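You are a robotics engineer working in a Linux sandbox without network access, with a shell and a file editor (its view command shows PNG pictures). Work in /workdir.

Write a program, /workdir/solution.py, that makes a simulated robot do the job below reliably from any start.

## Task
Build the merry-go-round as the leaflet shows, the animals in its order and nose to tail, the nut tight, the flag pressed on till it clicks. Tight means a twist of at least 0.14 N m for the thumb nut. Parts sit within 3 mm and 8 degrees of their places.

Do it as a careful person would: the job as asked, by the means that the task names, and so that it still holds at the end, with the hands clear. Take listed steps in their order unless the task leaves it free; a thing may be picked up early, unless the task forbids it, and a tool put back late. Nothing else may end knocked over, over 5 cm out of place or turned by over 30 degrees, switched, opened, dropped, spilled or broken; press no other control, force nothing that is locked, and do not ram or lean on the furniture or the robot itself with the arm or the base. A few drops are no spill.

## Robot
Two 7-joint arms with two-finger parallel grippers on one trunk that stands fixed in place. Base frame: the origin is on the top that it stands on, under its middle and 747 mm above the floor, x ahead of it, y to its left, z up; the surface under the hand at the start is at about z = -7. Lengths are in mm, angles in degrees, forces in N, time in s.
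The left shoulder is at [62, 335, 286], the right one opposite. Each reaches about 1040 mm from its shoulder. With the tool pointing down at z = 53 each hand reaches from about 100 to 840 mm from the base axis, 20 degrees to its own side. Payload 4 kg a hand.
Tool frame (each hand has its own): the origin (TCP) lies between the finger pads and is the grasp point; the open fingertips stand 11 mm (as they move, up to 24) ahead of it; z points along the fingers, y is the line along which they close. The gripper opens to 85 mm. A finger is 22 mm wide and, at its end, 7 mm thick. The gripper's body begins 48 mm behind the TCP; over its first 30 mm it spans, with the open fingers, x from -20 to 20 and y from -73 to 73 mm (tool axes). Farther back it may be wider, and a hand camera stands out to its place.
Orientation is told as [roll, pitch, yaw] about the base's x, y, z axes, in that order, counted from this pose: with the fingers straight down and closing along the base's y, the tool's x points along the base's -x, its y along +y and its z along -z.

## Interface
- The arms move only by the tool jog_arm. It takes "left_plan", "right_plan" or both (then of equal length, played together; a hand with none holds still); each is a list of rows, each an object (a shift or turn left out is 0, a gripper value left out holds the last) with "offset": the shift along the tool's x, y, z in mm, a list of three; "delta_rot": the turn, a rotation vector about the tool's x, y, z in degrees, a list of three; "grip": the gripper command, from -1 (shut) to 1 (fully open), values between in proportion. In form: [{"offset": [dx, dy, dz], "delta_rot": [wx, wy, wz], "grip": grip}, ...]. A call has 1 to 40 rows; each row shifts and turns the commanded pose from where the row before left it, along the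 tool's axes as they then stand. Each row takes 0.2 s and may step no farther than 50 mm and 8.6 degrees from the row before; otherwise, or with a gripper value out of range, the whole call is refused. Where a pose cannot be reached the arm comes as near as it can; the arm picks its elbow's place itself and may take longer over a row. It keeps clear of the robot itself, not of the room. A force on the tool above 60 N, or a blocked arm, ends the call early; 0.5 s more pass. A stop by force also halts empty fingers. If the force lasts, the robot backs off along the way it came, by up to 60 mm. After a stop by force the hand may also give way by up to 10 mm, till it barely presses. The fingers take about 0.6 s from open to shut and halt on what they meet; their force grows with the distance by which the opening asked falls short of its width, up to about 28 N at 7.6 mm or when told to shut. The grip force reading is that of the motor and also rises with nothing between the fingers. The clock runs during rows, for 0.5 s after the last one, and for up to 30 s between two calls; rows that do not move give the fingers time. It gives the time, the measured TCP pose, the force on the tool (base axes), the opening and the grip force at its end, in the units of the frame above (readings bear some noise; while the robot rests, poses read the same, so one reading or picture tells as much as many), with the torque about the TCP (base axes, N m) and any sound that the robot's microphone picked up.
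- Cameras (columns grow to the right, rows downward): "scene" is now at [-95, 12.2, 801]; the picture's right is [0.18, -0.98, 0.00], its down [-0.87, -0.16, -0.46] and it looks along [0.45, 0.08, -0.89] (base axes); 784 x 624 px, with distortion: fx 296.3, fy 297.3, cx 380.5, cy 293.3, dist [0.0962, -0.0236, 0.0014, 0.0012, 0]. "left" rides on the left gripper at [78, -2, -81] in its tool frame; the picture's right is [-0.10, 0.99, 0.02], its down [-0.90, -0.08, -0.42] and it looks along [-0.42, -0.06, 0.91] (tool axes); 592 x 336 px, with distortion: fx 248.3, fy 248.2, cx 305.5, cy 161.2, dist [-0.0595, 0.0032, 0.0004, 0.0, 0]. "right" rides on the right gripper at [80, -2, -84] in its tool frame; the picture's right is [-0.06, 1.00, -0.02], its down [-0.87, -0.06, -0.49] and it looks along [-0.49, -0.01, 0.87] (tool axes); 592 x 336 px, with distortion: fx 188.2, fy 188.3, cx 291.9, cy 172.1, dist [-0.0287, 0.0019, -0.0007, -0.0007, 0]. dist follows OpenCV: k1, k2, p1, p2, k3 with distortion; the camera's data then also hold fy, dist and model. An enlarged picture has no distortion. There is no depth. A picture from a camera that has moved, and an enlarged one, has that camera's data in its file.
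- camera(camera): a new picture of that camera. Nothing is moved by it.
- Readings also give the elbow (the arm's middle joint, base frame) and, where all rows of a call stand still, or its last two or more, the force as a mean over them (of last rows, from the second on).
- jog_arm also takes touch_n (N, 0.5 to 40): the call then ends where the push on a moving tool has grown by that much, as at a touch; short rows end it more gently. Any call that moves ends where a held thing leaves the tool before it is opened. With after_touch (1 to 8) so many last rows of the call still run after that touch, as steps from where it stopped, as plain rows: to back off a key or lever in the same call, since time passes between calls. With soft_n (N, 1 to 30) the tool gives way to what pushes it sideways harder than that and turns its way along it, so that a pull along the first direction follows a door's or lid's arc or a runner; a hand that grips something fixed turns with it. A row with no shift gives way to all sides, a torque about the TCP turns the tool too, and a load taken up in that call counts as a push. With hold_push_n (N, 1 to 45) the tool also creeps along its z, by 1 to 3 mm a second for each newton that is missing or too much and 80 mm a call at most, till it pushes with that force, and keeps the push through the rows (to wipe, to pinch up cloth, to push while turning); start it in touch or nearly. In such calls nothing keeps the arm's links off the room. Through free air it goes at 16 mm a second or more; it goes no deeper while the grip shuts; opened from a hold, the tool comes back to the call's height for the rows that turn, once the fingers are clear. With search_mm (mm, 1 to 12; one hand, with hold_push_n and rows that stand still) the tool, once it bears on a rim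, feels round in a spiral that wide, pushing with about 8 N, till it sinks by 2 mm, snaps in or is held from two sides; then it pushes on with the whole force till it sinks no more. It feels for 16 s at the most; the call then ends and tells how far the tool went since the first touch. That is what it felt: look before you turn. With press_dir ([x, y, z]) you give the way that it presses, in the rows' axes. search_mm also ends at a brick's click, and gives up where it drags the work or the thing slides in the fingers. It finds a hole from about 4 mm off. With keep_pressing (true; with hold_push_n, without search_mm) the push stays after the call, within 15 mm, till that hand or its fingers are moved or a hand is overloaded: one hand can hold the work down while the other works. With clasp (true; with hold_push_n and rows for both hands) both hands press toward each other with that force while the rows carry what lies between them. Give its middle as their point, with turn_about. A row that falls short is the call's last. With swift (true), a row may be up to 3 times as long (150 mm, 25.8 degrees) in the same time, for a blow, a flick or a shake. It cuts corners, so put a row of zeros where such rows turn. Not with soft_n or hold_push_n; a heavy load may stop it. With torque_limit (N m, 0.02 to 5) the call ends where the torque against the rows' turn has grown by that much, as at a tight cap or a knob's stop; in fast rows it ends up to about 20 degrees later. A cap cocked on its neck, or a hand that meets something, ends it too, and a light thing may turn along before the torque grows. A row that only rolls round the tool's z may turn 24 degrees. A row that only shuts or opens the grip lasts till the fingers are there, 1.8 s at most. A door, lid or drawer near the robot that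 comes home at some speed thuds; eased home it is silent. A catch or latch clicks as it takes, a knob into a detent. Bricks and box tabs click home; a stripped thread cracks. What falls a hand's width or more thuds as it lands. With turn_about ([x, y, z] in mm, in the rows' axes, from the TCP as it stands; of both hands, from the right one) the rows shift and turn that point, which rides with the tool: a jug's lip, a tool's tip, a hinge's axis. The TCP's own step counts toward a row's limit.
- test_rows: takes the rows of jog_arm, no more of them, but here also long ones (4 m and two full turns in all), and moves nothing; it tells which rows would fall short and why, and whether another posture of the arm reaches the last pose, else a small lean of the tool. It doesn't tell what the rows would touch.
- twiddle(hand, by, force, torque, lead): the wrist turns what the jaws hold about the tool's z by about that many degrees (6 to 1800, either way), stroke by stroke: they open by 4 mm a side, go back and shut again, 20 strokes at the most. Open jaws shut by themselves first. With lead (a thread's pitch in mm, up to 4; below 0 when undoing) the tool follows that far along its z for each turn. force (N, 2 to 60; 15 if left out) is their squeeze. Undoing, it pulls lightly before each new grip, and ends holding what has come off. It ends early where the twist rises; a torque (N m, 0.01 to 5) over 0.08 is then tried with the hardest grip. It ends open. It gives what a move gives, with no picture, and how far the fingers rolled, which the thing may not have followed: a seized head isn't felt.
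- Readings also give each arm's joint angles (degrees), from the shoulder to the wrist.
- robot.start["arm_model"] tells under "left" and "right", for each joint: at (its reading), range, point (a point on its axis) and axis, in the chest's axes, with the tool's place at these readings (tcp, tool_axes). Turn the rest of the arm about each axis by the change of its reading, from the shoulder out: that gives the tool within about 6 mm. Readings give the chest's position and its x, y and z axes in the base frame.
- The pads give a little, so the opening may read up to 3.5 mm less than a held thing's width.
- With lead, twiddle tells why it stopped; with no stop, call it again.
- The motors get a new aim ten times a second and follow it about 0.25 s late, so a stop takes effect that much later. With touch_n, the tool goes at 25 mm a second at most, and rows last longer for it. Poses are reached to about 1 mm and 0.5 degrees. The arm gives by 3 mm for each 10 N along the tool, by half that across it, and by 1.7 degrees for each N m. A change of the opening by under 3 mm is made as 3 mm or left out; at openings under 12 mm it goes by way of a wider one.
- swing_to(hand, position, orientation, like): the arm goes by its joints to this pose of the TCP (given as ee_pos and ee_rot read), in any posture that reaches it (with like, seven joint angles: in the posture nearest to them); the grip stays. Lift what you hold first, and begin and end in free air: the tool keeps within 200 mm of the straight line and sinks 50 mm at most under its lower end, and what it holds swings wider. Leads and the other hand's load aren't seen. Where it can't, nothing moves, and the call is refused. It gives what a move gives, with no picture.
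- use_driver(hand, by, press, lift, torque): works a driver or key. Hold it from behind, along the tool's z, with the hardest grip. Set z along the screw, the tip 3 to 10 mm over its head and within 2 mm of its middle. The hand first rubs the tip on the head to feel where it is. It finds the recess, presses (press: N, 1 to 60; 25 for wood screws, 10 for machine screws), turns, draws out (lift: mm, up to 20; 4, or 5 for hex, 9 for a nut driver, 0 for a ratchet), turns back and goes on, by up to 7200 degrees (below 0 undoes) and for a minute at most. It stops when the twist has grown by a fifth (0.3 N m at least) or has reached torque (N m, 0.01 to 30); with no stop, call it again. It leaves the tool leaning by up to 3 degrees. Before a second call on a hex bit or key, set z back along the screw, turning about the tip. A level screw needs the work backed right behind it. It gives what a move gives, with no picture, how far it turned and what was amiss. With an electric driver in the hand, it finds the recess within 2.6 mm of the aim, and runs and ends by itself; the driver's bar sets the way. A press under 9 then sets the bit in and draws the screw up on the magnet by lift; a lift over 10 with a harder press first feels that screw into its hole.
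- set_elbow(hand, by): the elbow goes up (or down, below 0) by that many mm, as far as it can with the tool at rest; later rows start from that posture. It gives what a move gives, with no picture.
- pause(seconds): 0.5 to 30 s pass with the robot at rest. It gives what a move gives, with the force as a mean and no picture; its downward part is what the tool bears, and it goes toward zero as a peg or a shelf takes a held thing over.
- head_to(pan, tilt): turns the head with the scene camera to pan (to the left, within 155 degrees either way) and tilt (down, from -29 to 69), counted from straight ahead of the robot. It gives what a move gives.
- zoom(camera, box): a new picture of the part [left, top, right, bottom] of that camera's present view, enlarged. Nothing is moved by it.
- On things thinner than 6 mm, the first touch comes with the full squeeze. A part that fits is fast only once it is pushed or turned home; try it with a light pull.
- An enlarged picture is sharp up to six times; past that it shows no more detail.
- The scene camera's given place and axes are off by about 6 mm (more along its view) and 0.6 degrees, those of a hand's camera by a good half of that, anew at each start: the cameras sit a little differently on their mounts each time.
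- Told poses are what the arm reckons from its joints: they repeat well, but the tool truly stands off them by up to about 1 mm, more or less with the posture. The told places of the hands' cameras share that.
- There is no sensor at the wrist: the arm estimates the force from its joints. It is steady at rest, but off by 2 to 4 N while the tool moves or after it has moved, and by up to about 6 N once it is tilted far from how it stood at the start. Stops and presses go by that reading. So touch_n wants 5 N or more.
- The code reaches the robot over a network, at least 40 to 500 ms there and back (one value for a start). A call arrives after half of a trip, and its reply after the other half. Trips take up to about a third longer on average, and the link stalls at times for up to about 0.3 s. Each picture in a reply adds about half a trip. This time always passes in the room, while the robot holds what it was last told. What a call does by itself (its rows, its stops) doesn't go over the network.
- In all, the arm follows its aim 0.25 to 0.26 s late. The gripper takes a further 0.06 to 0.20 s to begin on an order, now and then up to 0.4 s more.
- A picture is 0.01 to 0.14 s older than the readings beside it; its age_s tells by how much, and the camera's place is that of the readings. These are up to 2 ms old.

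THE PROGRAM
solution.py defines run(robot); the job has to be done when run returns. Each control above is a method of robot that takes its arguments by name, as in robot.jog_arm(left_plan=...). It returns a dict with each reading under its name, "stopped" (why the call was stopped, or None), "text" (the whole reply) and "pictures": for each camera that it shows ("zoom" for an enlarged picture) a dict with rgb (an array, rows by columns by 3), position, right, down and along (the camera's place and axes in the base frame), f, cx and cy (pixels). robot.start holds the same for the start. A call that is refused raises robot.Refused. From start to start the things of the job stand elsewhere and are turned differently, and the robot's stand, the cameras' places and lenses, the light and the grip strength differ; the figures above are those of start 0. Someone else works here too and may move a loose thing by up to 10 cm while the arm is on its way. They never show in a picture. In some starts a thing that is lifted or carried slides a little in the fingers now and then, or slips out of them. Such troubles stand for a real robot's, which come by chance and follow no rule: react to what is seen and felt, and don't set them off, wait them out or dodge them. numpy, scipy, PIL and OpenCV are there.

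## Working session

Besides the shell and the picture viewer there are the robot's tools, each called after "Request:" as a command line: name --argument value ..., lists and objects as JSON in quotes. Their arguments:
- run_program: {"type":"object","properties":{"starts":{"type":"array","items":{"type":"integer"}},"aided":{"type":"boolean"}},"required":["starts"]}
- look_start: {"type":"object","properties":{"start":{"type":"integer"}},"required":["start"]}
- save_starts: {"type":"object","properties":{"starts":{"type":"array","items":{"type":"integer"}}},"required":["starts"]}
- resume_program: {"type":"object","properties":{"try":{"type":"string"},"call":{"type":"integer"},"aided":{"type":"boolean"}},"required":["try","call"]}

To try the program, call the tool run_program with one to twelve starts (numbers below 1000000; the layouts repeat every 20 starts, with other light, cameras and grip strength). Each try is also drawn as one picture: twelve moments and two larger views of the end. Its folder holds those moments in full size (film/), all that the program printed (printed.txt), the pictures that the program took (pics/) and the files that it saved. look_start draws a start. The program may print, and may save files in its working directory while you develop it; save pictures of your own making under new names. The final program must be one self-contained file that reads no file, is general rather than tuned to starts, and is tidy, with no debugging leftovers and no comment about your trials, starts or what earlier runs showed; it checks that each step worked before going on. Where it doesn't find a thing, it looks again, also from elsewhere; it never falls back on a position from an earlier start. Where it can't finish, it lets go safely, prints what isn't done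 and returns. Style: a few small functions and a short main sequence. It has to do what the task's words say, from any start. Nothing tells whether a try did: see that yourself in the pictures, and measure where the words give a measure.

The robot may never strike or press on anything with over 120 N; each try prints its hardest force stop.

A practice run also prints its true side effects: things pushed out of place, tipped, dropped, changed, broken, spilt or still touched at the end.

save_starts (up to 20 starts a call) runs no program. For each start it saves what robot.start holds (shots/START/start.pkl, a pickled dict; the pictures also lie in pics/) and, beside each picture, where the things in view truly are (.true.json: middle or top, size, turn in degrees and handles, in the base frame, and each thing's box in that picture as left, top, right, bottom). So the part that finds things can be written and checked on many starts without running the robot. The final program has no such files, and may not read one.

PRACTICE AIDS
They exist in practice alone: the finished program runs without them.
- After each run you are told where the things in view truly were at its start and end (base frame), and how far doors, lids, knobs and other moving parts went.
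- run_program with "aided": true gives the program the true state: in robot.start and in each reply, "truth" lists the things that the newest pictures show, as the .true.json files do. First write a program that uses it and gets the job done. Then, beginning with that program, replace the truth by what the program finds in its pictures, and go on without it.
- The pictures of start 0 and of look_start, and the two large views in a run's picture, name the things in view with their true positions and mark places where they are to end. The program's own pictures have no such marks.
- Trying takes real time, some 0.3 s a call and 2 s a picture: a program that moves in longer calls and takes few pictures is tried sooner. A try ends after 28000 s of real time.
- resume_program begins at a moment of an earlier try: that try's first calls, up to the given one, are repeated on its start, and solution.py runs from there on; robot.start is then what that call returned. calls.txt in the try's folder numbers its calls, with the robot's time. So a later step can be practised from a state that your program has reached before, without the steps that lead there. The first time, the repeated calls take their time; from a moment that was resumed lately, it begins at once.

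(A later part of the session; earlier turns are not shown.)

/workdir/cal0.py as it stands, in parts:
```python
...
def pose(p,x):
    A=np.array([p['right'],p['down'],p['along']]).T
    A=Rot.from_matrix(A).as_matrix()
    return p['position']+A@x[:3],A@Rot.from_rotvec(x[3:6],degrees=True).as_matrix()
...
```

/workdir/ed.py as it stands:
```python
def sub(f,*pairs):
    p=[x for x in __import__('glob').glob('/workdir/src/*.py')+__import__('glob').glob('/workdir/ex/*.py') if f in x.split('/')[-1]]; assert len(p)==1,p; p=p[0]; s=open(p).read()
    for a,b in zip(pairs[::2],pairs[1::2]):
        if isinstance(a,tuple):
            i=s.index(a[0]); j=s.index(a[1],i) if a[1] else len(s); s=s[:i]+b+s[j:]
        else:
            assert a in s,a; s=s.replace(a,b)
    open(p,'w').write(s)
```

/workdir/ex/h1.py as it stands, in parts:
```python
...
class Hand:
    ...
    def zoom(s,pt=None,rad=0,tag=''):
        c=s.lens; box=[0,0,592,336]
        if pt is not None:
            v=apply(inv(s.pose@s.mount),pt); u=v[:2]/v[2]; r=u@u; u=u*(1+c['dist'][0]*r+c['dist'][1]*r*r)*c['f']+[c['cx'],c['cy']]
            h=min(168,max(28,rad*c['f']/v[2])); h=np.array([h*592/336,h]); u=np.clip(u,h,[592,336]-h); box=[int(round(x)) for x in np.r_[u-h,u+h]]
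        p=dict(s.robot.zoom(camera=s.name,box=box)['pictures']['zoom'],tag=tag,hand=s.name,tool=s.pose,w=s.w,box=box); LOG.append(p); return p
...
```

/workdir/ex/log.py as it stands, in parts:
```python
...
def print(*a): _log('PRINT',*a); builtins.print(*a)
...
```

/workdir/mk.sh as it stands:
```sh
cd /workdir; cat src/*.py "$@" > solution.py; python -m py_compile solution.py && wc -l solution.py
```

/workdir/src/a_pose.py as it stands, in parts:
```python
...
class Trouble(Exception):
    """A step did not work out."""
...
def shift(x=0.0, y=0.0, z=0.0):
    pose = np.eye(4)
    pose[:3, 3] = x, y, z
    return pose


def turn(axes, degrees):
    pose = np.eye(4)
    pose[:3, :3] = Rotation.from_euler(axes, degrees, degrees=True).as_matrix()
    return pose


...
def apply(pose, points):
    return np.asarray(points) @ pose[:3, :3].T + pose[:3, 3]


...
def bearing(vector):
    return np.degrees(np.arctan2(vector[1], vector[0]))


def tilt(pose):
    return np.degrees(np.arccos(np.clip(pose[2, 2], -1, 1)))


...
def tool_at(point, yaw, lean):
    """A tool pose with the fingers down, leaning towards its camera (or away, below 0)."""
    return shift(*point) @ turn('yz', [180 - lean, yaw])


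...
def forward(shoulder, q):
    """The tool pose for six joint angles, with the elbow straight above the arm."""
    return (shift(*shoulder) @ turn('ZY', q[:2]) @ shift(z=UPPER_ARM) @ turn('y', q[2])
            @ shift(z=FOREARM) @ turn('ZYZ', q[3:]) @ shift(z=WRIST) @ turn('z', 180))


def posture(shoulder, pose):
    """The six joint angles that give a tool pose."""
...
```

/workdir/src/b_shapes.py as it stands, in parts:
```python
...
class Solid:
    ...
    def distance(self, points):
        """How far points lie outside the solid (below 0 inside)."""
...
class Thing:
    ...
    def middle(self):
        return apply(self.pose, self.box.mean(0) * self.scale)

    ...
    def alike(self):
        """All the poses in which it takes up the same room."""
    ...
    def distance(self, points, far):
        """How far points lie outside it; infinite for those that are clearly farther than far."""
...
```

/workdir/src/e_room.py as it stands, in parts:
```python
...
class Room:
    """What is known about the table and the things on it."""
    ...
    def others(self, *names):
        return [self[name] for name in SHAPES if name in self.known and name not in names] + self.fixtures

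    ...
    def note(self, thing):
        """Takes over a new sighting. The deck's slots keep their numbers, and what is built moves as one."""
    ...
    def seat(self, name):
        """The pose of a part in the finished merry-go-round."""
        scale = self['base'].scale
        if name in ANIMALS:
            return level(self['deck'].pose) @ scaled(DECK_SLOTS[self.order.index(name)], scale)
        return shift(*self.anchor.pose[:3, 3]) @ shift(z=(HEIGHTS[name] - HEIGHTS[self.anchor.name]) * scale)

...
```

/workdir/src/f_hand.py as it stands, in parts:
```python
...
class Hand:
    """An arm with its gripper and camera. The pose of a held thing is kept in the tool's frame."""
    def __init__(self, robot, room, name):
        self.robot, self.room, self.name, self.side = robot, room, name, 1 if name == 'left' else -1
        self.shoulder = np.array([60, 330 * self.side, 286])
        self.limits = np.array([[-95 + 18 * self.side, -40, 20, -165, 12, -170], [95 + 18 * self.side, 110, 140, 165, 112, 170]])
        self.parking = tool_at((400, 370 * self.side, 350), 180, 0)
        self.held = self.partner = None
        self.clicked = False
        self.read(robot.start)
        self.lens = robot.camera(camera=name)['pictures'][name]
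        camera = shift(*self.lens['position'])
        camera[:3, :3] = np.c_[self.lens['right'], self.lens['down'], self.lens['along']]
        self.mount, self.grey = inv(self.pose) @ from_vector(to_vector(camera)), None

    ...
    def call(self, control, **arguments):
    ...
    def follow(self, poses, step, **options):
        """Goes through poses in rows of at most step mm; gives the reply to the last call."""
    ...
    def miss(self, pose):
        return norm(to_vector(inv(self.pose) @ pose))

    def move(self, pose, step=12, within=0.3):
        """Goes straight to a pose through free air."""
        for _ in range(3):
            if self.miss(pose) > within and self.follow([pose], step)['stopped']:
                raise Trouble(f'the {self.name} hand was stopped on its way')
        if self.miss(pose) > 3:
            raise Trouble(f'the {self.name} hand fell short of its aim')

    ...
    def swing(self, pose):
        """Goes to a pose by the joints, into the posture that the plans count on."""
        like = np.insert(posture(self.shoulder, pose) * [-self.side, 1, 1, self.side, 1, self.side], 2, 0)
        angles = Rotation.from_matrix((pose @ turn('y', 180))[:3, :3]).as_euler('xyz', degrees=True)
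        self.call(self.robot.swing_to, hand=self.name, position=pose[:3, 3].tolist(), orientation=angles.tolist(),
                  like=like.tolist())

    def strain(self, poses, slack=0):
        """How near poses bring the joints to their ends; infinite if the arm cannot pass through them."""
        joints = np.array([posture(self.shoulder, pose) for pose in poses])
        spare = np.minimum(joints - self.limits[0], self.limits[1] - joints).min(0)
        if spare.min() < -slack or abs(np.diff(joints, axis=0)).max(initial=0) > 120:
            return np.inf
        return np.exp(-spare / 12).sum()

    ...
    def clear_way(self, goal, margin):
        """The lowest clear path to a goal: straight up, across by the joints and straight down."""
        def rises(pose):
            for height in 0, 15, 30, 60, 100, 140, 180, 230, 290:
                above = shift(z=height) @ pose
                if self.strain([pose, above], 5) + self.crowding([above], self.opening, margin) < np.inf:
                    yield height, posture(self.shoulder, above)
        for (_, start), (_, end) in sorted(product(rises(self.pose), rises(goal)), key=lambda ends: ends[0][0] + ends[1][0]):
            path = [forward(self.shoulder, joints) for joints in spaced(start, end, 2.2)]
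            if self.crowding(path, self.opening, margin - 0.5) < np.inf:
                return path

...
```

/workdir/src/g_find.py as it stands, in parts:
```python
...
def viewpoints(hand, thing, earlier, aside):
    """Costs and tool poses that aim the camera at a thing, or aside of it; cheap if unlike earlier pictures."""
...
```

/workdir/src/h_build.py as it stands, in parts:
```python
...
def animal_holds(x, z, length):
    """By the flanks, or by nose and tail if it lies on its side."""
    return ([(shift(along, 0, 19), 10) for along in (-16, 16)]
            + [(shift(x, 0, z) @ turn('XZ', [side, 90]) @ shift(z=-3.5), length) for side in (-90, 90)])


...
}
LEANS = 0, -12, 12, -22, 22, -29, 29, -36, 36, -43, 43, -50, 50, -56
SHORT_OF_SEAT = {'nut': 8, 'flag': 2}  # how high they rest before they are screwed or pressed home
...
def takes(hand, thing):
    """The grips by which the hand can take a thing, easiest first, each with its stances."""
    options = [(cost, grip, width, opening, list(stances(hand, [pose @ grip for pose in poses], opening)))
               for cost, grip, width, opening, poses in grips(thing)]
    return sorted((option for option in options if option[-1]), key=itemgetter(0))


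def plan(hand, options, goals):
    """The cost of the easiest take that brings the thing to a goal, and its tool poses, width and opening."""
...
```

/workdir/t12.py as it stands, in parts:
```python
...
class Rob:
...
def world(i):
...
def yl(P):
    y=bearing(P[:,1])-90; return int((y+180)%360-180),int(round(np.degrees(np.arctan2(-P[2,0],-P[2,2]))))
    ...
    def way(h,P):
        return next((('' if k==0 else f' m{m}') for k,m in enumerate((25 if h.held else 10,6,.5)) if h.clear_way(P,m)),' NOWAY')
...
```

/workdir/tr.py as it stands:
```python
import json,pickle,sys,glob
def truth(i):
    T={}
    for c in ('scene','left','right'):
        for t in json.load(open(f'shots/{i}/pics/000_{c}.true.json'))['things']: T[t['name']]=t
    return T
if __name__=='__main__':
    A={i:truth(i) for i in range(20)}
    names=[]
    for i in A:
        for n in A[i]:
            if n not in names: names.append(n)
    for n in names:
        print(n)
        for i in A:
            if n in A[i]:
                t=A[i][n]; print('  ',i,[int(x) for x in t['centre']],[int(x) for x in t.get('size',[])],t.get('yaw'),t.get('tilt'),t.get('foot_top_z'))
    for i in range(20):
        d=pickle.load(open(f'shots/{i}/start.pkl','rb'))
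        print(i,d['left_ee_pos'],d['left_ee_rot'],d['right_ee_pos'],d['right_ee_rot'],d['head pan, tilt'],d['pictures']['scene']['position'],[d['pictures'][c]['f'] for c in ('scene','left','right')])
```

Request:
resume_program --try "runs/022_start0" --call 379 --aided true

```text
start 0: the program ran to its end; ended at 837 s after 7 calls; force stops 0; side effects: the hand isn't clear of mgr nut; picture: runs/023_start0/film.png
truly, at the start (base frame, mm): merry-go-round base middle [280.0, 15.0, 70.0], turned -97.0 degrees; round deck middle [336.0, 220.0, 14.0], turned -119.0 degrees; cone roof middle [217.0, 384.0, 14.0], turned 86.0 degrees; wooden horse middle [354.0, -213.0, 27.0], turned -166.0 degrees; wooden elephant middle [388.0, -343.0, 24.0], turned 14.0 degrees; wooden parrot middle [337.0, -148.0, 26.0], turned 14.0 degrees; wooden fish middle [370.0, -278.0, 26.0], turned -166.0 degrees; brass collar middle [233.0, -339.0, -3.0], turned 114.0 degrees; wooden column middle [274.0, -202.0, 27.0], turned 136.0 degrees; thumb nut middle [384.0, -117.0, -1.0], turned 167.0 degrees; wooden flag middle [459.0, -226.0, -1.0], turned 67.0 degrees; printed napkin middle [594.0, -407.0, 25.0], its own corners [[632.0, -385.0, 0.0], [607.0, -481.0, 6.0], [516.0, -355.0, 37.0], [592.0, -323.0, -7.0]], 18% lying open; leaflet middle [581.0, -15.0, 125.0], turned -91.0 degrees; plywood rack middle [325.0, -255.0, -1.0], turned -76.0 degrees; plywood board middle [334.0, 300.0, -4.0], turned -84.0 degrees
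truly, at the end (base frame, mm): merry-go-round base middle [280.0, 15.0, 70.0], turned -97.0 degrees; round deck middle [279.0, 15.0, 35.0], turned -118.0 degrees; cone roof middle [279.0, 15.0, 106.0], turned 114.0 degrees; wooden horse middle [237.0, 36.0, 52.0], turned -117.0 degrees; wooden parrot middle [259.0, -87.0, -3.0], turned 22.0 degrees; wooden fish middle [302.0, 57.0, 51.0], turned 152.0 degrees; thumb nut middle [280.0, 15.0, 128.0], turned -24.0 degrees; wooden flag middle [459.0, -226.0, -1.0], turned 67.0 degrees; leaflet middle [581.0, -15.0, 125.0], turned -91.0 degrees; plywood rack middle [325.0, -255.0, -1.0], turned -76.0 degrees; plywood board middle [334.0, 300.0, -4.0], turned -84.0 degrees; yellow t-shirt middle [609.0, 401.0, 28.0], its own corners (two of the hem, then the upper outer ends) [[688.0, 403.0, -2.0], [616.0, 397.0, -2.0], [563.0, 501.0, -2.0], [661.0, 322.0, -2.0]], the middle of its top edge [526.0, 426.0, 2.0], 20% lying open; plastic tub middle [612.0, 410.0, 38.0], turned -92.0 degrees
start None [('parrot', [321.0, -9.0, 51.0], 62.0, 0), ('deck', [279.0, 15.0, 35.0], -119.0, 0), ('nut', [280.0, 15.0, 135.0], 159.0, 0)]
['time_s: 722.9', 'fingers rolled: 720.0', 'strokes: 5']
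0 None [('parrot', [259.0, -87.0, -3.0], 22.0, 90), ('deck', [279.0, 15.0, 35.0], -118.0, 0), ('nut', [280.0, 15.0, 133.0], 156.0, 0)]
['time_s: 783.3', 'fingers rolled: 720.0', 'strokes: 5']
1 None [('parrot', [259.0, -87.0, -3.0], 22.0, 90), ('deck', [279.0, 15.0, 35.0], -118.0, 0), ('nut', [280.0, 15.0, 130.0], 156.0, 0)]
['time_s: 837.1', 'fingers rolled: 536.0', 'strokes: 5', 'stopped: the twist at the wrist rose to the torque asked for']
2 None [('parrot', [259.0, -87.0, -3.0], 22.0, 90), ('deck', [279.0, 15.0, 35.0], -118.0, 0), ('nut', [280.0, 15.0, 128.0], -24.0, 0)]
```

```bash
cd /workdir; cat > solution.py <<'E'
def run(robot):
    def show(tag):
        r=robot.zoom(camera='scene',box=[330,280,470,390]); T={t['name'].split()[-1]:t for t in r['truth']}
        print(tag,[(n,T[n]['centre'],T[n]['yaw'],T[n]['tilt']) for n in ('parrot','nut') if n in T])
    for k in range(2):
        show(robot.pause(seconds=30)['time_s'])
    show(robot.jog_arm(right_plan=[{'grip':-.4}])['time_s'])
    for k in range(8):
        r=robot.twiddle(hand='right',by=90,torque=.2,lead=1.5)
        show(r['time_s'])
E
```

```text
(no output)
```

Request:
resume_program --try "runs/022_start0" --call 379 --aided true

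```text
start 0: the program ran to its end; ended at 856 s after 22 calls; force stops 0; side effects: the hand isn't clear of mgr nut; picture: runs/024_start0/film.png
truly, at the start (base frame, mm): merry-go-round base middle [280.0, 15.0, 70.0], turned -97.0 degrees; round deck middle [336.0, 220.0, 14.0], turned -119.0 degrees; cone roof middle [217.0, 384.0, 14.0], turned 86.0 degrees; wooden horse middle [354.0, -213.0, 27.0], turned -166.0 degrees; wooden elephant middle [388.0, -343.0, 24.0], turned 14.0 degrees; wooden parrot middle [337.0, -148.0, 26.0], turned 14.0 degrees; wooden fish middle [370.0, -278.0, 26.0], turned -166.0 degrees; brass collar middle [233.0, -339.0, -3.0], turned 114.0 degrees; wooden column middle [274.0, -202.0, 27.0], turned 136.0 degrees; thumb nut middle [384.0, -117.0, -1.0], turned 167.0 degrees; wooden flag middle [459.0, -226.0, -1.0], turned 67.0 degrees; printed napkin middle [594.0, -407.0, 25.0], its own corners [[632.0, -385.0, 0.0], [607.0, -481.0, 6.0], [516.0, -355.0, 37.0], [592.0, -323.0, -7.0]], 18% lying open; leaflet middle [581.0, -15.0, 125.0], turned -91.0 degrees; plywood rack middle [325.0, -255.0, -1.0], turned -76.0 degrees; plywood board middle [334.0, 300.0, -4.0], turned -84.0 degrees
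truly, at the end (base frame, mm): merry-go-round base middle [280.0, 15.0, 70.0], turned -97.0 degrees; round deck middle [279.0, 15.0, 35.0], turned -119.0 degrees; cone roof middle [280.0, 15.0, 106.0], turned 114.0 degrees; wooden horse middle [237.0, 37.0, 52.0], turned -119.0 degrees; wooden parrot middle [321.0, -9.0, 51.0], turned 62.0 degrees; wooden fish middle [303.0, 56.0, 51.0], turned 151.0 degrees; thumb nut middle [280.0, 15.0, 133.0], turned 155.0 degrees; wooden flag middle [459.0, -226.0, -1.0], turned 67.0 degrees; leaflet middle [581.0, -15.0, 125.0], turned -91.0 degrees; plywood rack middle [325.0, -255.0, -1.0], turned -76.0 degrees; plywood board middle [334.0, 300.0, -4.0], turned -84.0 degrees; yellow t-shirt middle [609.0, 401.0, 28.0], its own corners (two of the hem, then the upper outer ends) [[688.0, 403.0, -2.0], [616.0, 397.0, -2.0], [563.0, 501.0, -2.0], [661.0, 322.0, -2.0]], the middle of its top edge [526.0, 426.0, 2.0], 20% lying open; plastic tub middle [612.0, 410.0, 38.0], turned -92.0 degrees
702.0 [('parrot', [321.0, -9.0, 51.0], 62.0, 0), ('nut', [280.0, 15.0, 135.0], 159.0, 0)]
732.9 [('parrot', [321.0, -9.0, 51.0], 62.0, 0), ('nut', [280.0, 15.0, 135.0], 159.0, 0)]
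734.2 [('parrot', [321.0, -9.0, 51.0], 62.0, 0), ('nut', [280.0, 15.0, 135.0], 159.0, 0)]
742.0 [('parrot', [321.0, -9.0, 51.0], 62.0, 0), ('nut', [280.0, 15.0, 135.0], 67.0, 0)]
749.7 [('parrot', [321.0, -9.0, 51.0], 62.0, 0), ('nut', [280.0, 15.0, 134.0], -24.0, 0)]
765.1 [('parrot', [321.0, -9.0, 51.0], 62.0, 0), ('nut', [280.0, 15.0, 134.0], -114.0, 0)]
779.1 [('parrot', [321.0, -9.0, 51.0], 62.0, 0), ('nut', [280.0, 15.0, 134.0], 156.0, 0)]
800.2 [('parrot', [321.0, -9.0, 51.0], 62.0, 0), ('nut', [280.0, 15.0, 133.0], 65.0, 0)]
821.1 [('parrot', [321.0, -9.0, 51.0], 62.0, 0), ('nut', [280.0, 15.0, 133.0], -25.0, 0)]
835.3 [('parrot', [321.0, -9.0, 51.0], 62.0, 0), ('nut', [280.0, 15.0, 133.0], -115.0, 0)]
856.2 [('parrot', [321.0, -9.0, 51.0], 62.0, 0), ('nut', [280.0, 15.0, 133.0], 155.0, 0)]
```

```bash
cd /workdir && python - <<'E'
from ed import sub
sub('find','def viewpoints(hand, thing, earlier, aside):','def viewpoints(hand, thing, earlier, aside=0, leans=(-50, -27, 0, 15, 30)):',
'product(range(0, 360, 20), (-50, -27, 0, 15), (0, 60, 130))','product(range(0, 360, 20), leans, (0, 60, 130))',
'def look(hand, name, earlier, aside=0):','def look(hand, name, earlier, *style):','viewpoints(hand, thing, earlier, aside))','viewpoints(hand, thing, earlier, *style))',
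'for count in range(24):','for style in list(product((-0.6, 0.6), ((0, 15), (-50, -40)))) * 6:','0.6 * (-1) ** count','*style',
'0.5 * (lean < 0)','abs(lean - 8) / 70')
sub('room',"'flag': 149","'flag': 150")
sub('hand','''            if self.miss(pose) > within and self.follow([pose], step)['stopped']:
                raise Trouble(f'the {self.name} hand was stopped on its way')
''','''            if self.miss(pose) > within:
                self.follow([pose], step)
''','''        if self.follow(path[3:-1:3] + path[-1:], 40)['stopped']:
            raise Trouble(f'the {self.name} hand was stopped on its way')
''','''        self.follow(path[3:-1:3] + path[-1:], 40)
''','''gives the reply to the last call.''','''tells whether a touch that it felt for ended that.''',
'''            if reply['stopped']:
                break
        return reply
''','''            if reply['stopped'] and not options and 'left the tool' not in reply['text']:
                raise Trouble(f'the {self.name} hand was stopped on its way')
            if reply['stopped']:
                return True
        return False
''',"return bool(self.follow([pose], step, touch_n=7)['stopped'])","return self.follow([pose], step, touch_n=7)")
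E
(timeout 560 python t12.py 0 1 2 3 4 5 6 7 8 9 > v/p1.txt 2>&1 &) ; timeout 560 python t12.py 10 11 12 13 14 15 16 17 18 19 > v/p2.txt 2>&1; sleep 5; cat v/p1.txt v/p2.txt | python -c "
import sys
for l in sys.stdin:
    p=l.strip().split(' | '); print(p[0].split()[0],' | '.join(x for x in p if any(k in x for k in ('RACK','NOWAY','!!','m0.5',')t','flag'))))"
```

```text
0 flag (-24,-6)>(120,90) 33
1 flag (146,42)>(-40,-54) 38
2 elep (-180,0)>(-2,0) RACK | fish (178,12)>(178,12) RACK | flag (176,-2)>(-68,-22) RACK | flag (-158,35)>(-40,-61) 34
3 elep (-8,12) m6>(172,12) RACK | !!the flag cannot be taken as it lies 37
4 flag (3,-6)>(120,90) 40
5 flag (113,-17)>(120,78) 53
6 hors (-176,22)>(-165,22) m0.5 | flag (-167,41)>(-20,-54) 37
7 hors (-6,0)>(174,0) RACK | !!the flag cannot be taken as it lies 34
8 hors (-168,0)>(96,0) RACK | flag (136,38)>(96,37) RACK | flag (96,-6)>(120,90) 45
9 flag (-168,35)>(-40,-61) 44
10 flag (120,-5)>(-80,-102) 28
11 hors (178,12)>(-96,12) RACK | flag (137,36)>(114,36) RACK | flag (-156,35)>(-40,-61) 45
12 12 coll (100,-29)>(91,-29) RACK | flag (170,-13)>(140,61) 96
13 hors (8,0)>(-148,0) RACK | hors (-148,12)>(-148,12) RACK | hors (-148,12)>(-148,12) RACK | flag (-66,-6)>(-118,-6) RACK | flag (61,-18)>(120,78) 57
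14 elep (-178,22)>(-64,22) RACK | elep (116,36)>(116,36) RACK | elep (116,36)>(116,36) RACK | flag (106,-18)>(120,78) 37
15 hors (-175,0)>(29,0) RACK | hors (-151,22)>(-151,22) RACK | hors (-151,22)>(-151,22) RACK | fish (-175,12)>(-175,12) RACK | flag (110,8)>(-61,-12) RACK | flag (-151,35)>(-40,-61) 45
16 flag (57,-42)>(118,-22) RACK | flag (-152,28)>(-60,-68) 48
17 roof (160,29)>(-160,29) NOWAY | !!the flag cannot be taken as it lies 44
18 flag (-47,-18)>(120,78) 36
19 elep (172,0)>(-8,0) RACK | !!the nut cannot be taken as it lies | !!the flag cannot be taken as it lies 28
```

```bash
cd /workdir && cat > t17.py <<'E'
from t12 import *
for i in map(int,sys.argv[1:]):
    room,L,R=world(i); room.order=['horse','elephant','parrot','fish']
    room.note(room['deck'].at(room.seat('deck'))); room.built.append('deck'); D=room['deck'].pose
    print(i,'base',room['base'].pose[:3,3],'leaflet',room['leaflet'].pose[:3,3],bearing(room['leaflet'].pose[:,0]).round())
    for k,n in enumerate(room.order):
        t=room[n]; opt=takes(R,t); s=''
        for yaw in range(0,360,15):
            room.put(room['deck'].at(D@turn('z',yaw)))
            for m in room.order[:k]: room.put(room[m].at(room.seat(m)))
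            c=plan(R,opt,[room.seat(n)])[0]; s+=str(min(9,int(c))) if c<np.inf else '.'
        print('  ',n[:4],s,t.middle.astype(int),int(bearing(t.pose[:,0])),sorted({yl(p[2]) for o in opt for p in o[-1]}).__repr__().replace(' ','')[:150])
E
python t17.py 13 14 15 2 3
```

```text
13 base [286.  43.   0.] leaflet [474.36  51.72   0.5 ] 5.0
   hors ........................ [ 406 -189   34] -172 [(-172,0),(-172,12),(-172,22),(-172,29),(8,0)]
   elep 33333445.44.......543333 [ 426 -318   31] 8 [(-172,0),(-172,12),(-172,22),(-172,29),(-172,36),(-172,43),(-172,50)]
   parr 5555555555.6433222223..6 [ 397 -124   32] 9 [(-171,-22),(-171,-12),(-171,0),(-171,12),(-171,22),(-171,29),(9,-36),(9,-29),(9,-22),(9,-12),(9,0),(9,12),(9,22)]
   fish 3334.5444....55..5433333 [ 416 -253   32] -172 [(-172,0),(-172,12),(-172,22),(-172,29),(-172,36),(-172,43),(-172,50)]
14 base [244.  65. -10.] leaflet [413.08  45.25  -9.5 ] 12.0
   hors .....4322222222......... [ 323 -223   24] -178 [(-178,0),(-178,12),(-178,22),(-178,29),(-178,36),(-178,43),(-178,50),(2,-12),(2,0)]
   elep .............32222222223 [ 327 -289   22] 2 [(-178,0),(-178,12),(-178,22),(-178,29),(-178,36),(-178,43),(-178,50)]
   parr 455...632221222223655544 [318 -90  23] 2 [(-178,-22),(-178,-12),(-178,0),(-178,12),(-178,22),(-178,29),(-178,36),(2,-36),(2,-29),(2,-22),(2,-12),(2,0),(2,12),(2,22)]
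   fish .322211222236........... [ 321 -157   23] 4 [(-176,0),(-176,12),(-176,22),(-176,29),(-176,36),(4,-36),(4,-29),(4,-22),(4,-12),(4,0)]
15 base [263. -51.  -5.] leaflet [460.24 -33.41  -4.5 ] -15.0
   hors ........................ [ 353 -324   30] -175 [(-175,0),(-175,12),(-175,22),(-175,29)]
   elep 23334.........3322222222 [ 361 -391   27] 5 [(-175,0),(-175,12),(-175,22),(-175,29),(-175,36),(-175,43),(-175,50),(5,0)]
   parr ........332223...555556. [ 341 -189   29] 5 [(-175,0),(-175,12),(-175,22),(5,-22),(5,-12),(5,0)]
   fish ........................ [ 347 -255   28] -175 [(-175,0),(-175,12)]
2 base [ 263. -149.   -3.] leaflet [ 444.13 -151.97   -3.5 ] 3.0
   hors 33...........33222222223 [ 364 -415   31] 178 [(-2,0),(178,0),(178,12),(178,22),(178,29),(178,36),(178,43),(178,50)]
   elep ........................ [ 365 -280   28] 180 [(-180,0),(-180,12),(-180,22),(-180,29)]
   parr .33222222223335......... [ 362 -483   30] 178 [(-2,-36),(-2,-29),(-2,-22),(-2,-12),(-2,0),(178,0),(178,12),(178,22),(178,29),(178,36),(178,43),(178,50)]
   fish ........................ [ 365 -348   30] 178 [(178,0),(178,12),(178,22),(178,29)]
3 base [239.  60.  -8.] leaflet [430.71  52.58  -7.5 ] -7.0
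   hors 3222222234..7..........5 [ 322 -193   25] 172 [(-8,-36),(-8,-29),(-8,-22),(-8,-12),(-8,0),(172,0),(172,12),(172,22),(172,29)]
   elep 2234..7..........5332222 [ 329 -129   22] 172 [(-8,-36),(-8,-29),(-8,-22),(-8,-12),(-8,0),(-8,12),(-8,22),(172,-22),(172,-12),(172,0),(172,12),(172,22)]
   parr 7..........43222222234.. [ 314 -257   24] 170 [(-10,-22),(-10,-12),(-10,0),(170,0),(170,12),(170,22),(170,29),(170,36),(170,43),(170,50)]
   fish .....4322222223......... [ 305 -321   24] 172 [(172,12),(172,22),(172,29),(172,36),(172,43),(172,50)]
```

```bash
cd /workdir && cat > ex/q7.py <<'E'
def run(robot):
    np.set_printoptions(precision=0,suppress=True)
    room=Room(); h=Hand(robot,room,'right')
    h.move(shift(z=370-h.pose[2,3])@h.pose,40,2); h.swing(h.parking)
    def go(p,y,l):
        P=tool_at(p,y,l); h.follow([P],30); print(p,y,l,round(h.miss(P),1),np.array(h.joints),posture(h.shoulder,P))
    for y in 100,20,0,-15,-30,-45: go((365,-300,170),y,0)
    go((365,-300,170),-15,-25); go((365,-300,170),60,0); go((365,-300,170),180,0)
    for y in 270,350,375,395,415: go((365,-300,170),y,0)
    go((365,-300,170),300,0); go((365,-300,170),180,0)
    for l in -10,-20,-30: go((350,-300,110),180,l)
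E
bash mk.sh ex/q7.py
```

```text
1203 solution.py
```

Request:
run_program --starts '[0]' --aided true

```text
start 0: the program crashed; ended at 38 s after 17 calls; force stops 0; side effects: none; picture: runs/025_start0/film.png
truly, at the start (base frame, mm): merry-go-round base middle [280.0, 15.0, 70.0], turned -97.0 degrees; round deck middle [336.0, 220.0, 14.0], turned -119.0 degrees; cone roof middle [217.0, 384.0, 14.0], turned 86.0 degrees; wooden horse middle [354.0, -213.0, 27.0], turned -166.0 degrees; wooden elephant middle [388.0, -343.0, 24.0], turned 14.0 degrees; wooden parrot middle [337.0, -148.0, 26.0], turned 14.0 degrees; wooden fish middle [370.0, -278.0, 26.0], turned -166.0 degrees; brass collar middle [233.0, -339.0, -3.0], turned 114.0 degrees; wooden column middle [274.0, -202.0, 27.0], turned 136.0 degrees; thumb nut middle [384.0, -117.0, -1.0], turned 167.0 degrees; wooden flag middle [459.0, -226.0, -1.0], turned 67.0 degrees; printed napkin middle [594.0, -407.0, 25.0], its own corners [[632.0, -385.0, 0.0], [607.0, -481.0, 6.0], [516.0, -355.0, 37.0], [592.0, -323.0, -7.0]], 18% lying open; leaflet middle [581.0, -15.0, 125.0], turned -91.0 degrees; plywood rack middle [325.0, -255.0, -1.0], turned -76.0 degrees; plywood board middle [334.0, 300.0, -4.0], turned -84.0 degrees
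truly, at the end (base frame, mm): merry-go-round base middle [280.0, 15.0, 70.0], turned -97.0 degrees; round deck middle [336.0, 220.0, 14.0], turned -119.0 degrees; cone roof middle [217.0, 384.0, 14.0], turned 86.0 degrees; wooden horse middle [354.0, -213.0, 27.0], turned -166.0 degrees; wooden elephant middle [388.0, -343.0, 24.0], turned 14.0 degrees; wooden parrot middle [337.0, -148.0, 26.0], turned 14.0 degrees; wooden fish middle [370.0, -278.0, 26.0], turned -166.0 degrees; brass collar middle [233.0, -339.0, -3.0], turned 114.0 degrees; wooden column middle [274.0, -202.0, 27.0], turned 136.0 degrees; thumb nut middle [384.0, -117.0, -1.0], turned 167.0 degrees; wooden flag middle [459.0, -226.0, -1.0], turned 67.0 degrees; plywood rack middle [325.0, -255.0, -1.0], turned -76.0 degrees; leaflet middle [581.0, -15.0, 125.0], turned -91.0 degrees; printed napkin middle [594.0, -407.0, 25.0], its own corners [[632.0, -385.0, 0.0], [607.0, -481.0, 6.0], [516.0, -355.0, 37.0], [592.0, -323.0, -7.0]], 18% lying open; plywood board middle [334.0, 300.0, -4.0], turned -84.0 degrees
(365, -300, 170) 100 0 1.2 [  6.  11.   1. 123.  -0.  46. -85.] [  6.  11. 123.   0.  46.  86.]
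(365, -300, 170) 20 0 0.4 [  18.   11.   15.  124.   -4.   46. -161.] [  6.  11. 123.   0.  46. 166.]
(365, -300, 170) 0 0 0.7 [  30.   12.   29.  124.   -8.   46. -176.] [   6.   11.  123.   -0.   46. -174.]
(365, -300, 170) -15 0 0.6 [  56.   17.   64.  125.  -21.   49. -175.] [   6.   11.  123.   -0.   46. -159.]
(365, -300, 170) -30 0 0.5 [  66.   26.   82.  125.  -32.   56. -176.] [   6.   11.  123.   -0.   46. -144.]
(365, -300, 170) -45 0 0.8 [  67.   39.   95.  125.  -44.   66. -175.] [   6.   11.  123.   -0.   46. -129.]
(365, -300, 170) -15 -25 1.0 [  44.   47.   74.  105.  -35.   90. -151.] [  -1.   28.  104.    6.   73. -169.]
(365, -300, 170) 60 0 0.5 [ 59.  18.  67. 125. -22.  50. -98.] [  6.  11. 123.   0.  46. 126.]
(365, -300, 170) 180 0 0.9 [ 37.  12.  37. 124. -10.  46.   6.] [  6.  11. 123.   0.  46.   6.]
(365, -300, 170) 270 0 1.2 [ 23.  11.  21. 124.  -6.  46.  92.] [  6.  11. 123.  -0.  46. -84.]
(365, -300, 170) 350 0 1.0 [ 10.  11.   6. 123.  -2.  46. 166.] [   6.   11.  123.   -0.   46. -164.]
(365, -300, 170) 375 0 0.6 [-26.  15. -38. 122.  13.  47. 176.] [  6.  11. 123.   0.  46. 171.]
(365, -300, 170) 395 0 0.8 [-47.  26. -69. 122.  31.  53. 175.] [  6.  11. 123.   0.  46. 151.]
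Traceback (most recent call last):
  File "solution.py", line 1201, in run
    for y in 270,350,375,395,415: go((365,-300,170),y,0)
                                  ~~^^^^^^^^^^^^^^^^^^^^
  File "solution.py", line 1198, in go
    P=tool_at(p,y,l); h.follow([P],30); print(p,y,l,round(h.miss(P),1),np.array(h.joints),posture(h.shoulder,P))
                      ~~~~~~~~^^^^^^^^
  File "solution.py", line 634, in follow
    raise Trouble(f'the {self.name} hand was stopped on its way')
<run_path>.Trouble: the right hand was stopped on its way
```

```bash
cd /workdir && python - <<'E'
from ed import sub
sub('hand','12, -170], [95 + 18 * self.side, 110, 140, 165, 112, 170]','12, -186], [95 + 18 * self.side, 110, 141, 165, 112, 186]',
'''        joints = np.array([posture(self.shoulder, pose) for pose in poses])
''','''        joints = np.unwrap([posture(self.shoulder, pose) for pose in poses], period=360, axis=0)
''','''            path = [forward(''','''            start[5] += 360 * round((self.joints[6] * self.side - start[5]) / 360)  # the wrist may be past half a turn
            path = [forward(''')
sub('build','''[(shift(along, 0, 19), 10) for along in (-16, 16)]''','''[(shift(along, 0, height), 10) for along, height in ((-16, 14), (16, 14), (-24, 7), (24, 7))]''',
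'LEANS = 0, -12, 12,','LEANS = 0, -7, 7, -14, 14,')
E
sed -i 's/,sorted({yl.*$/)/' t17.py; python t17.py 13 14 15 2 3 6 7 8 11 19
```

```text
13 base [286.  43.   0.] leaflet [474.36  51.72   0.5 ] 5.0
   hors 444445555543322222222234 [ 406 -189   34] -172
   elep 333333333333344455543333 [ 426 -318   31] 8
   parr 444444455554332211122233 [ 397 -124   32] 9
   fish 233345444...76....333322 [ 416 -253   32] -172
14 base [244.  65. -10.] leaflet [413.08  45.25  -9.5 ] 12.0
   hors 555554322111122333344445 [ 323 -223   24] -178
   elep 333344455565532221222223 [ 327 -289   22] 2
   parr 455555432111111222333344 [318 -90  23] 2
   fish 532211112223333344455555 [ 321 -157   23] 4
15 base [263. -51.  -5.] leaflet [460.24 -33.41  -4.5 ] -15.0
   hors 566665443333333333334445 [ 353 -324   30] -175
   elep 222236667788773322222222 [ 361 -391   27] 5
   parr 555665553221112244444445 [ 341 -189   29] 5
   fish 66.........5433222223336 [ 347 -255   28] -175
2 base [ 263. -149.   -3.] leaflet [ 444.13 -151.97   -3.5 ] 3.0
   hors 2345.......5433222222222 [ 364 -415   31] 178
   elep ......433333333366667... [ 365 -280   28] 180
   parr 433222222222334........6 [ 362 -483   30] 178
   fish 555633345.........655555 [ 365 -348   30] 178
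3 base [239.  60.  -8.] leaflet [430.71  52.58  -7.5 ] -7.0
   hors 322111122333366677765764 [ 322 -193   25] 172
   elep 233488665554444444333222 [ 329 -129   22] 172
   parr 667778777774322222223366 [ 314 -257   24] 170
   fish ......4333333334..7..... [ 305 -321   24] 172
6 base [195. 124.  -9.] leaflet [398.17 109.14  -8.5 ] 9.0
   hors 124.5.........5554322111 [ 323 -145   25] -176
   elep .32211122334447......... [ 330 -212   23] 4
   parr 112233344444456.7..32211 [314 -12  24] 4
   fish 34555556.....32211112233 [319 -78  24] 7
7 base [270. -86.  -2.] leaflet [468.36 -71.72  -1.5 ] -5.0
   hors 322111122233334455....54 [ 359 -295   33] 174
   elep 223365566.........433222 [ 364 -228   30] 174
   parr 333555....65332222222223 [ 347 -429   31] 174
   fish ......433333333333334... [ 353 -362   31] 174
8 base [267. -17.  -2.] leaflet [451.71  23.42  -1.5 ] 7.0
   hors 112225555665555543222211 [ 404 -201   36] -168
   elep 544333333322222333444555 [ 436 -343   32] 12
   parr 111233344444555555432211 [ 388 -130   34] 12
   fish 66655555555555566666...7 [ 419 -272   34] -168
11 base [257. -89.  -9.] leaflet [470.06 -56.32  -9.5 ] 2.0
   hors 556......222222223333344 [ 372 -300   24] -2
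   elep 445.........433322223344 [ 369 -234   22] -180
   parr 222222222334456.....4322 [ 371 -366   23] 0
   fish 443333333333334......... [ 373 -432   23] 177
19 base [258. -72.  -3.] leaflet [ 441.36 -104.72   -3.5 ] -5.0
   hors 4556...53222222222222334 [ 320 -473   30] -5
   elep 666.........433332333336 [ 344 -279   28] 172
   parr 6...65332222222233334556 [ 338 -344   29] 172
   fish 433222223333334......... [ 329 -409   29] 172
```

```bash
cd /workdir && python - <<'E'
from ed import sub
sub('build',"'fish': animal_holds(0, 33, 48),","'fish': animal_holds(0, 33, 48) + [(shift(z=10) @ turn('z', 90), 48)],",
"for x, y, yaw in product((-5, -35), range(90, -91, -45), range(0, 360, 30))], 22)","for x, y, yaw in product((-5, -35), range(90, -91, -45), range(0, 360, 30))\n                 if thing.name not in ANIMALS or tilt(way.pose) > 80], 22)")
E
cat > t18.py <<'E'
from t12 import *
import collections
for a in sys.argv[1:]:
    i,n=a.split(':'); room,L,R=world(int(i))
    for m in ['collar','deck',*room.order,'column','roof','nut','flag']:
        if m==n: break
        room.note(room[m].at(room.seat(m))); room.built.append(m)
    t=room[n]; print(a,t.middle,'axis',int(bearing(t.pose[:,2])),int(tilt(t.pose)),'in rack frame',apply(inv(room['rack'].pose),t.middle),'rack yaw',int(bearing(room['rack'].pose[:,0])),'base',room['base'].pose[:2,3],{o.name:round(o.distance(t.points,60).min(),1) for o in room.others(n) if o.distance(t.points,60).min()<60})
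    for h in R,L:
        opt=takes(h,t); print('  ',h.name,sorted({(*yl(p[2]),int(o[2])) for o in opt for p in o[-1]}).__repr__().replace(' ','')[:300],plan(h,opt,t.at(room.seat(n)).alike())[0])
E
python t18.py 3:flag 7:flag 17:flag 19:nut 19:flag 12:collar 2:flag 8:flag 11:flag 13:flag 15:flag 16:flag
```

```text
3:flag [ 254. -373.   -2.] axis -117 95 in rack frame [  -5.44 -155.27    6.  ] rack yaw -8 base [239.  60.] {'rack': np.float64(2.0)}
   right [] inf
   left [] inf
7:flag [ 220. -416.    4.] axis -136 96 in rack frame [ -87.95 -100.75    6.  ] rack yaw -6 base [270. -86.] {'rack': np.float64(-0.4)}
   right [] inf
   left [] inf
17:flag [325.  -5.  14.] axis -57 72 in rack frame [  0.56 155.54  15.  ] rack yaw 5 base [259. 101.] {'base': np.float64(14.1), 'deck': np.float64(24.9), 'parrot': np.float64(49.1), 'rack': np.float64(0.2)}
   right [] inf
   left [] inf
19:nut [ 334.   -231.      3.08] axis 0 0 in rack frame [ 18.15 143.93   6.08] rack yaw -8 base [258. -72.] {'rack': np.float64(-0.2)}
   right [] inf
   left [] inf
19:flag [ 177. -212.    3.] axis 118 95 in rack frame [-139.97  140.89    6.  ] rack yaw -8 base [258. -72.] {'rack': np.float64(46.0)}
   right [] inf
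   left [(28,-9,43),(28,-7,43),(28,-6,43)] inf
12:collar [ 419.   -119.     15.36] axis 0 0 in rack frame [70.18 66.79 20.36] rack yaw 1 base [280.  71.] {'flag': np.float64(25.9), 'elephant': np.float64(27.6), 'fish': np.float64(14.6), 'rack': np.float64(-0.0), 'leaflet': np.float64(49.0)}
   right [(-120,-29,27),(-120,-22,27),(-120,-14,27),(-120,-7,27),(-100,-7,27),(-100,0,27),(-100,7,27),(-100,14,27),(-80,7,27),(-80,14,27),(-80,22,27),(-80,29,27),(-59,29,27),(59,7,27),(59,14,27),(59,22,27),(80,-14,27),(80,-7,27),(80,0,27),(80,7,27),(100,-29,27),(100,-22,27),(100,-14,27),(100,-7,27),(120,-29, inf
   left [(-120,-14,27),(-120,-7,27),(-100,-7,27),(-100,0,27),(-100,7,27),(-100,14,27),(-80,7,27),(-80,14,27),(-80,22,27),(-80,29,27),(59,7,27),(59,14,27),(80,-14,27),(80,-7,27),(80,0,27),(80,7,27),(100,-29,27),(100,-22,27),(100,-14,27),(100,-7,27)] inf
2:flag [ 413. -383.    3.] axis -94 96 in rack frame [87.05  0.04  6.  ] rack yaw -2 base [ 263. -149.] {'rack': np.float64(0.7), 'leaflet': np.float64(36.7)}
   right [(-4,-6,44),(-4,2,44),(176,-2,44),(176,6,44)] inf
   left [] inf
8:flag [ 221. -190.    5.] axis 136 95 in rack frame [-135.29   84.98    7.  ] rack yaw 12 base [267. -17.] {'rack': np.float64(31.3)}
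   right [(-44,-51,18),(-44,-45,18),(-44,-38,18),(-44,-31,18),(-44,-24,18),(46,-9,47),(136,24,18),(136,31,18),(136,38,18)] inf
   left [(-134,2,47),(-44,-2,18),(-44,5,18),(-44,12,18),(46,-9,47),(46,-7,47),(46,-6,47),(46,-2,47),(46,0,47),(46,2,47),(136,-12,18),(136,-5,18)] 3.04271266063095
11:flag [ 212. -235.    0.] axis 46 95 in rack frame [-122.   98.    9.] rack yaw 0 base [257. -89.] {'rack': np.float64(31.2)}
   right [(-43,-56,43),(-43,-50,43),(-43,-49,43),(-43,-43,43),(-43,-42,43),(-43,-36,43),(-43,-34,43),(-43,-30,43),(-43,-29,43),(-43,-27,43),(-43,-23,43),(137,23,43),(137,27,43),(137,29,43),(137,30,43),(137,34,43),(137,36,43),(137,42,43),(137,43,43)] inf
   left [(-43,9,43),(137,-9,43)] inf
13:flag [298. -74.   6.] axis 114 96 in rack frame [-54.11 161.1    6.  ] rack yaw 8 base [286.  43.] {'base': np.float64(22.6), 'deck': np.float64(35.9), 'parrot': np.float64(49.2), 'rack': np.float64(9.3)}
   right [(-66,-50,16),(-66,-44,16),(-66,-37,16),(-66,-30,16),(-66,-23,16),(-66,-16,16),(-66,-8,16),(114,1,16),(114,8,16),(114,16,16),(114,23,16),(114,30,16),(114,37,16)] 3.680103462739673
   left [(-66,-16,16),(-66,-8,16),(114,1,16),(114,8,16),(114,16,16)] 2.9731278642788626
15:flag [ 381. -365.   15.] axis -160 96 in rack frame [ 62.46 -77.74  20.  ] rack yaw 5 base [263. -51.] {'rack': np.float64(0.2)}
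   right [(-160,1,17),(-160,8,17),(-160,16,17),(-157,37,17),(-157,44,17),(-70,-36,44),(-70,-34,44),(-70,-30,44),(-70,-29,44),(-70,-23,44),(-70,-22,44),(-70,-16,44),(-70,-14,44),(-70,-13,44),(-70,-9,44),(-70,-7,44),(-70,-6,44),(-70,14,44),(-70,16,44),(-70,36,44),(-70,42,44),(-70,43,44),(20,-23,17),(20,-16,17) 2.987344860883035
   left [] inf
16:flag [ 279. -367.   -3.] axis -33 96 in rack frame [ -81.5  -147.67    7.  ] rack yaw 4 base [311.  65.] {'rack': np.float64(9.7)}
   right [(-123,6,44),(-123,7,44),(-123,9,44),(-123,13,44),(-123,14,44),(-123,16,44),(-123,22,44),(-123,23,44),(-123,27,44),(-123,29,44),(-123,30,44),(-123,34,44),(-123,36,44),(-123,42,44),(57,-56,44),(57,-50,44),(57,-49,44),(57,-43,44),(57,-42,44),(57,-36,44),(57,-34,44),(57,-30,44),(57,-29,44),(57,-27,44), inf
   left [(-123,42,44),(57,-56,44),(57,-50,44),(57,-49,44),(57,-43,44),(57,-42,44)] inf
```

```bash
cd /workdir && cat > t19.py <<'E'
from t12 import *
room,L,R=world(19); n='nut'
for m in ['collar','deck',*room.order,'column','roof']:
    room.note(room[m].at(room.seat(m))); room.built.append(m)
t=room[n]; print(t.pose,room.table,room['rack'].scale,truth(19)['thumb nut'])
E
python t19.py
```

```text
[[   0.92    0.39    0.    334.  ]
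 [  -0.39    0.92    0.   -231.  ]
 [   0.      0.      1.     -3.  ]
 [   0.      0.      0.      1.  ]] -3.0 0.9357142857142857 {'name': 'thumb nut', 'centre': [334.0, -231.0, 3.0], 'size': [26.0, 26.0, 12.0], 'yaw': -23.0, 'tilt': 0, 'foot_top_z': [-3.0, 9.0], 'box': [444, 59, 466, 80]}
```

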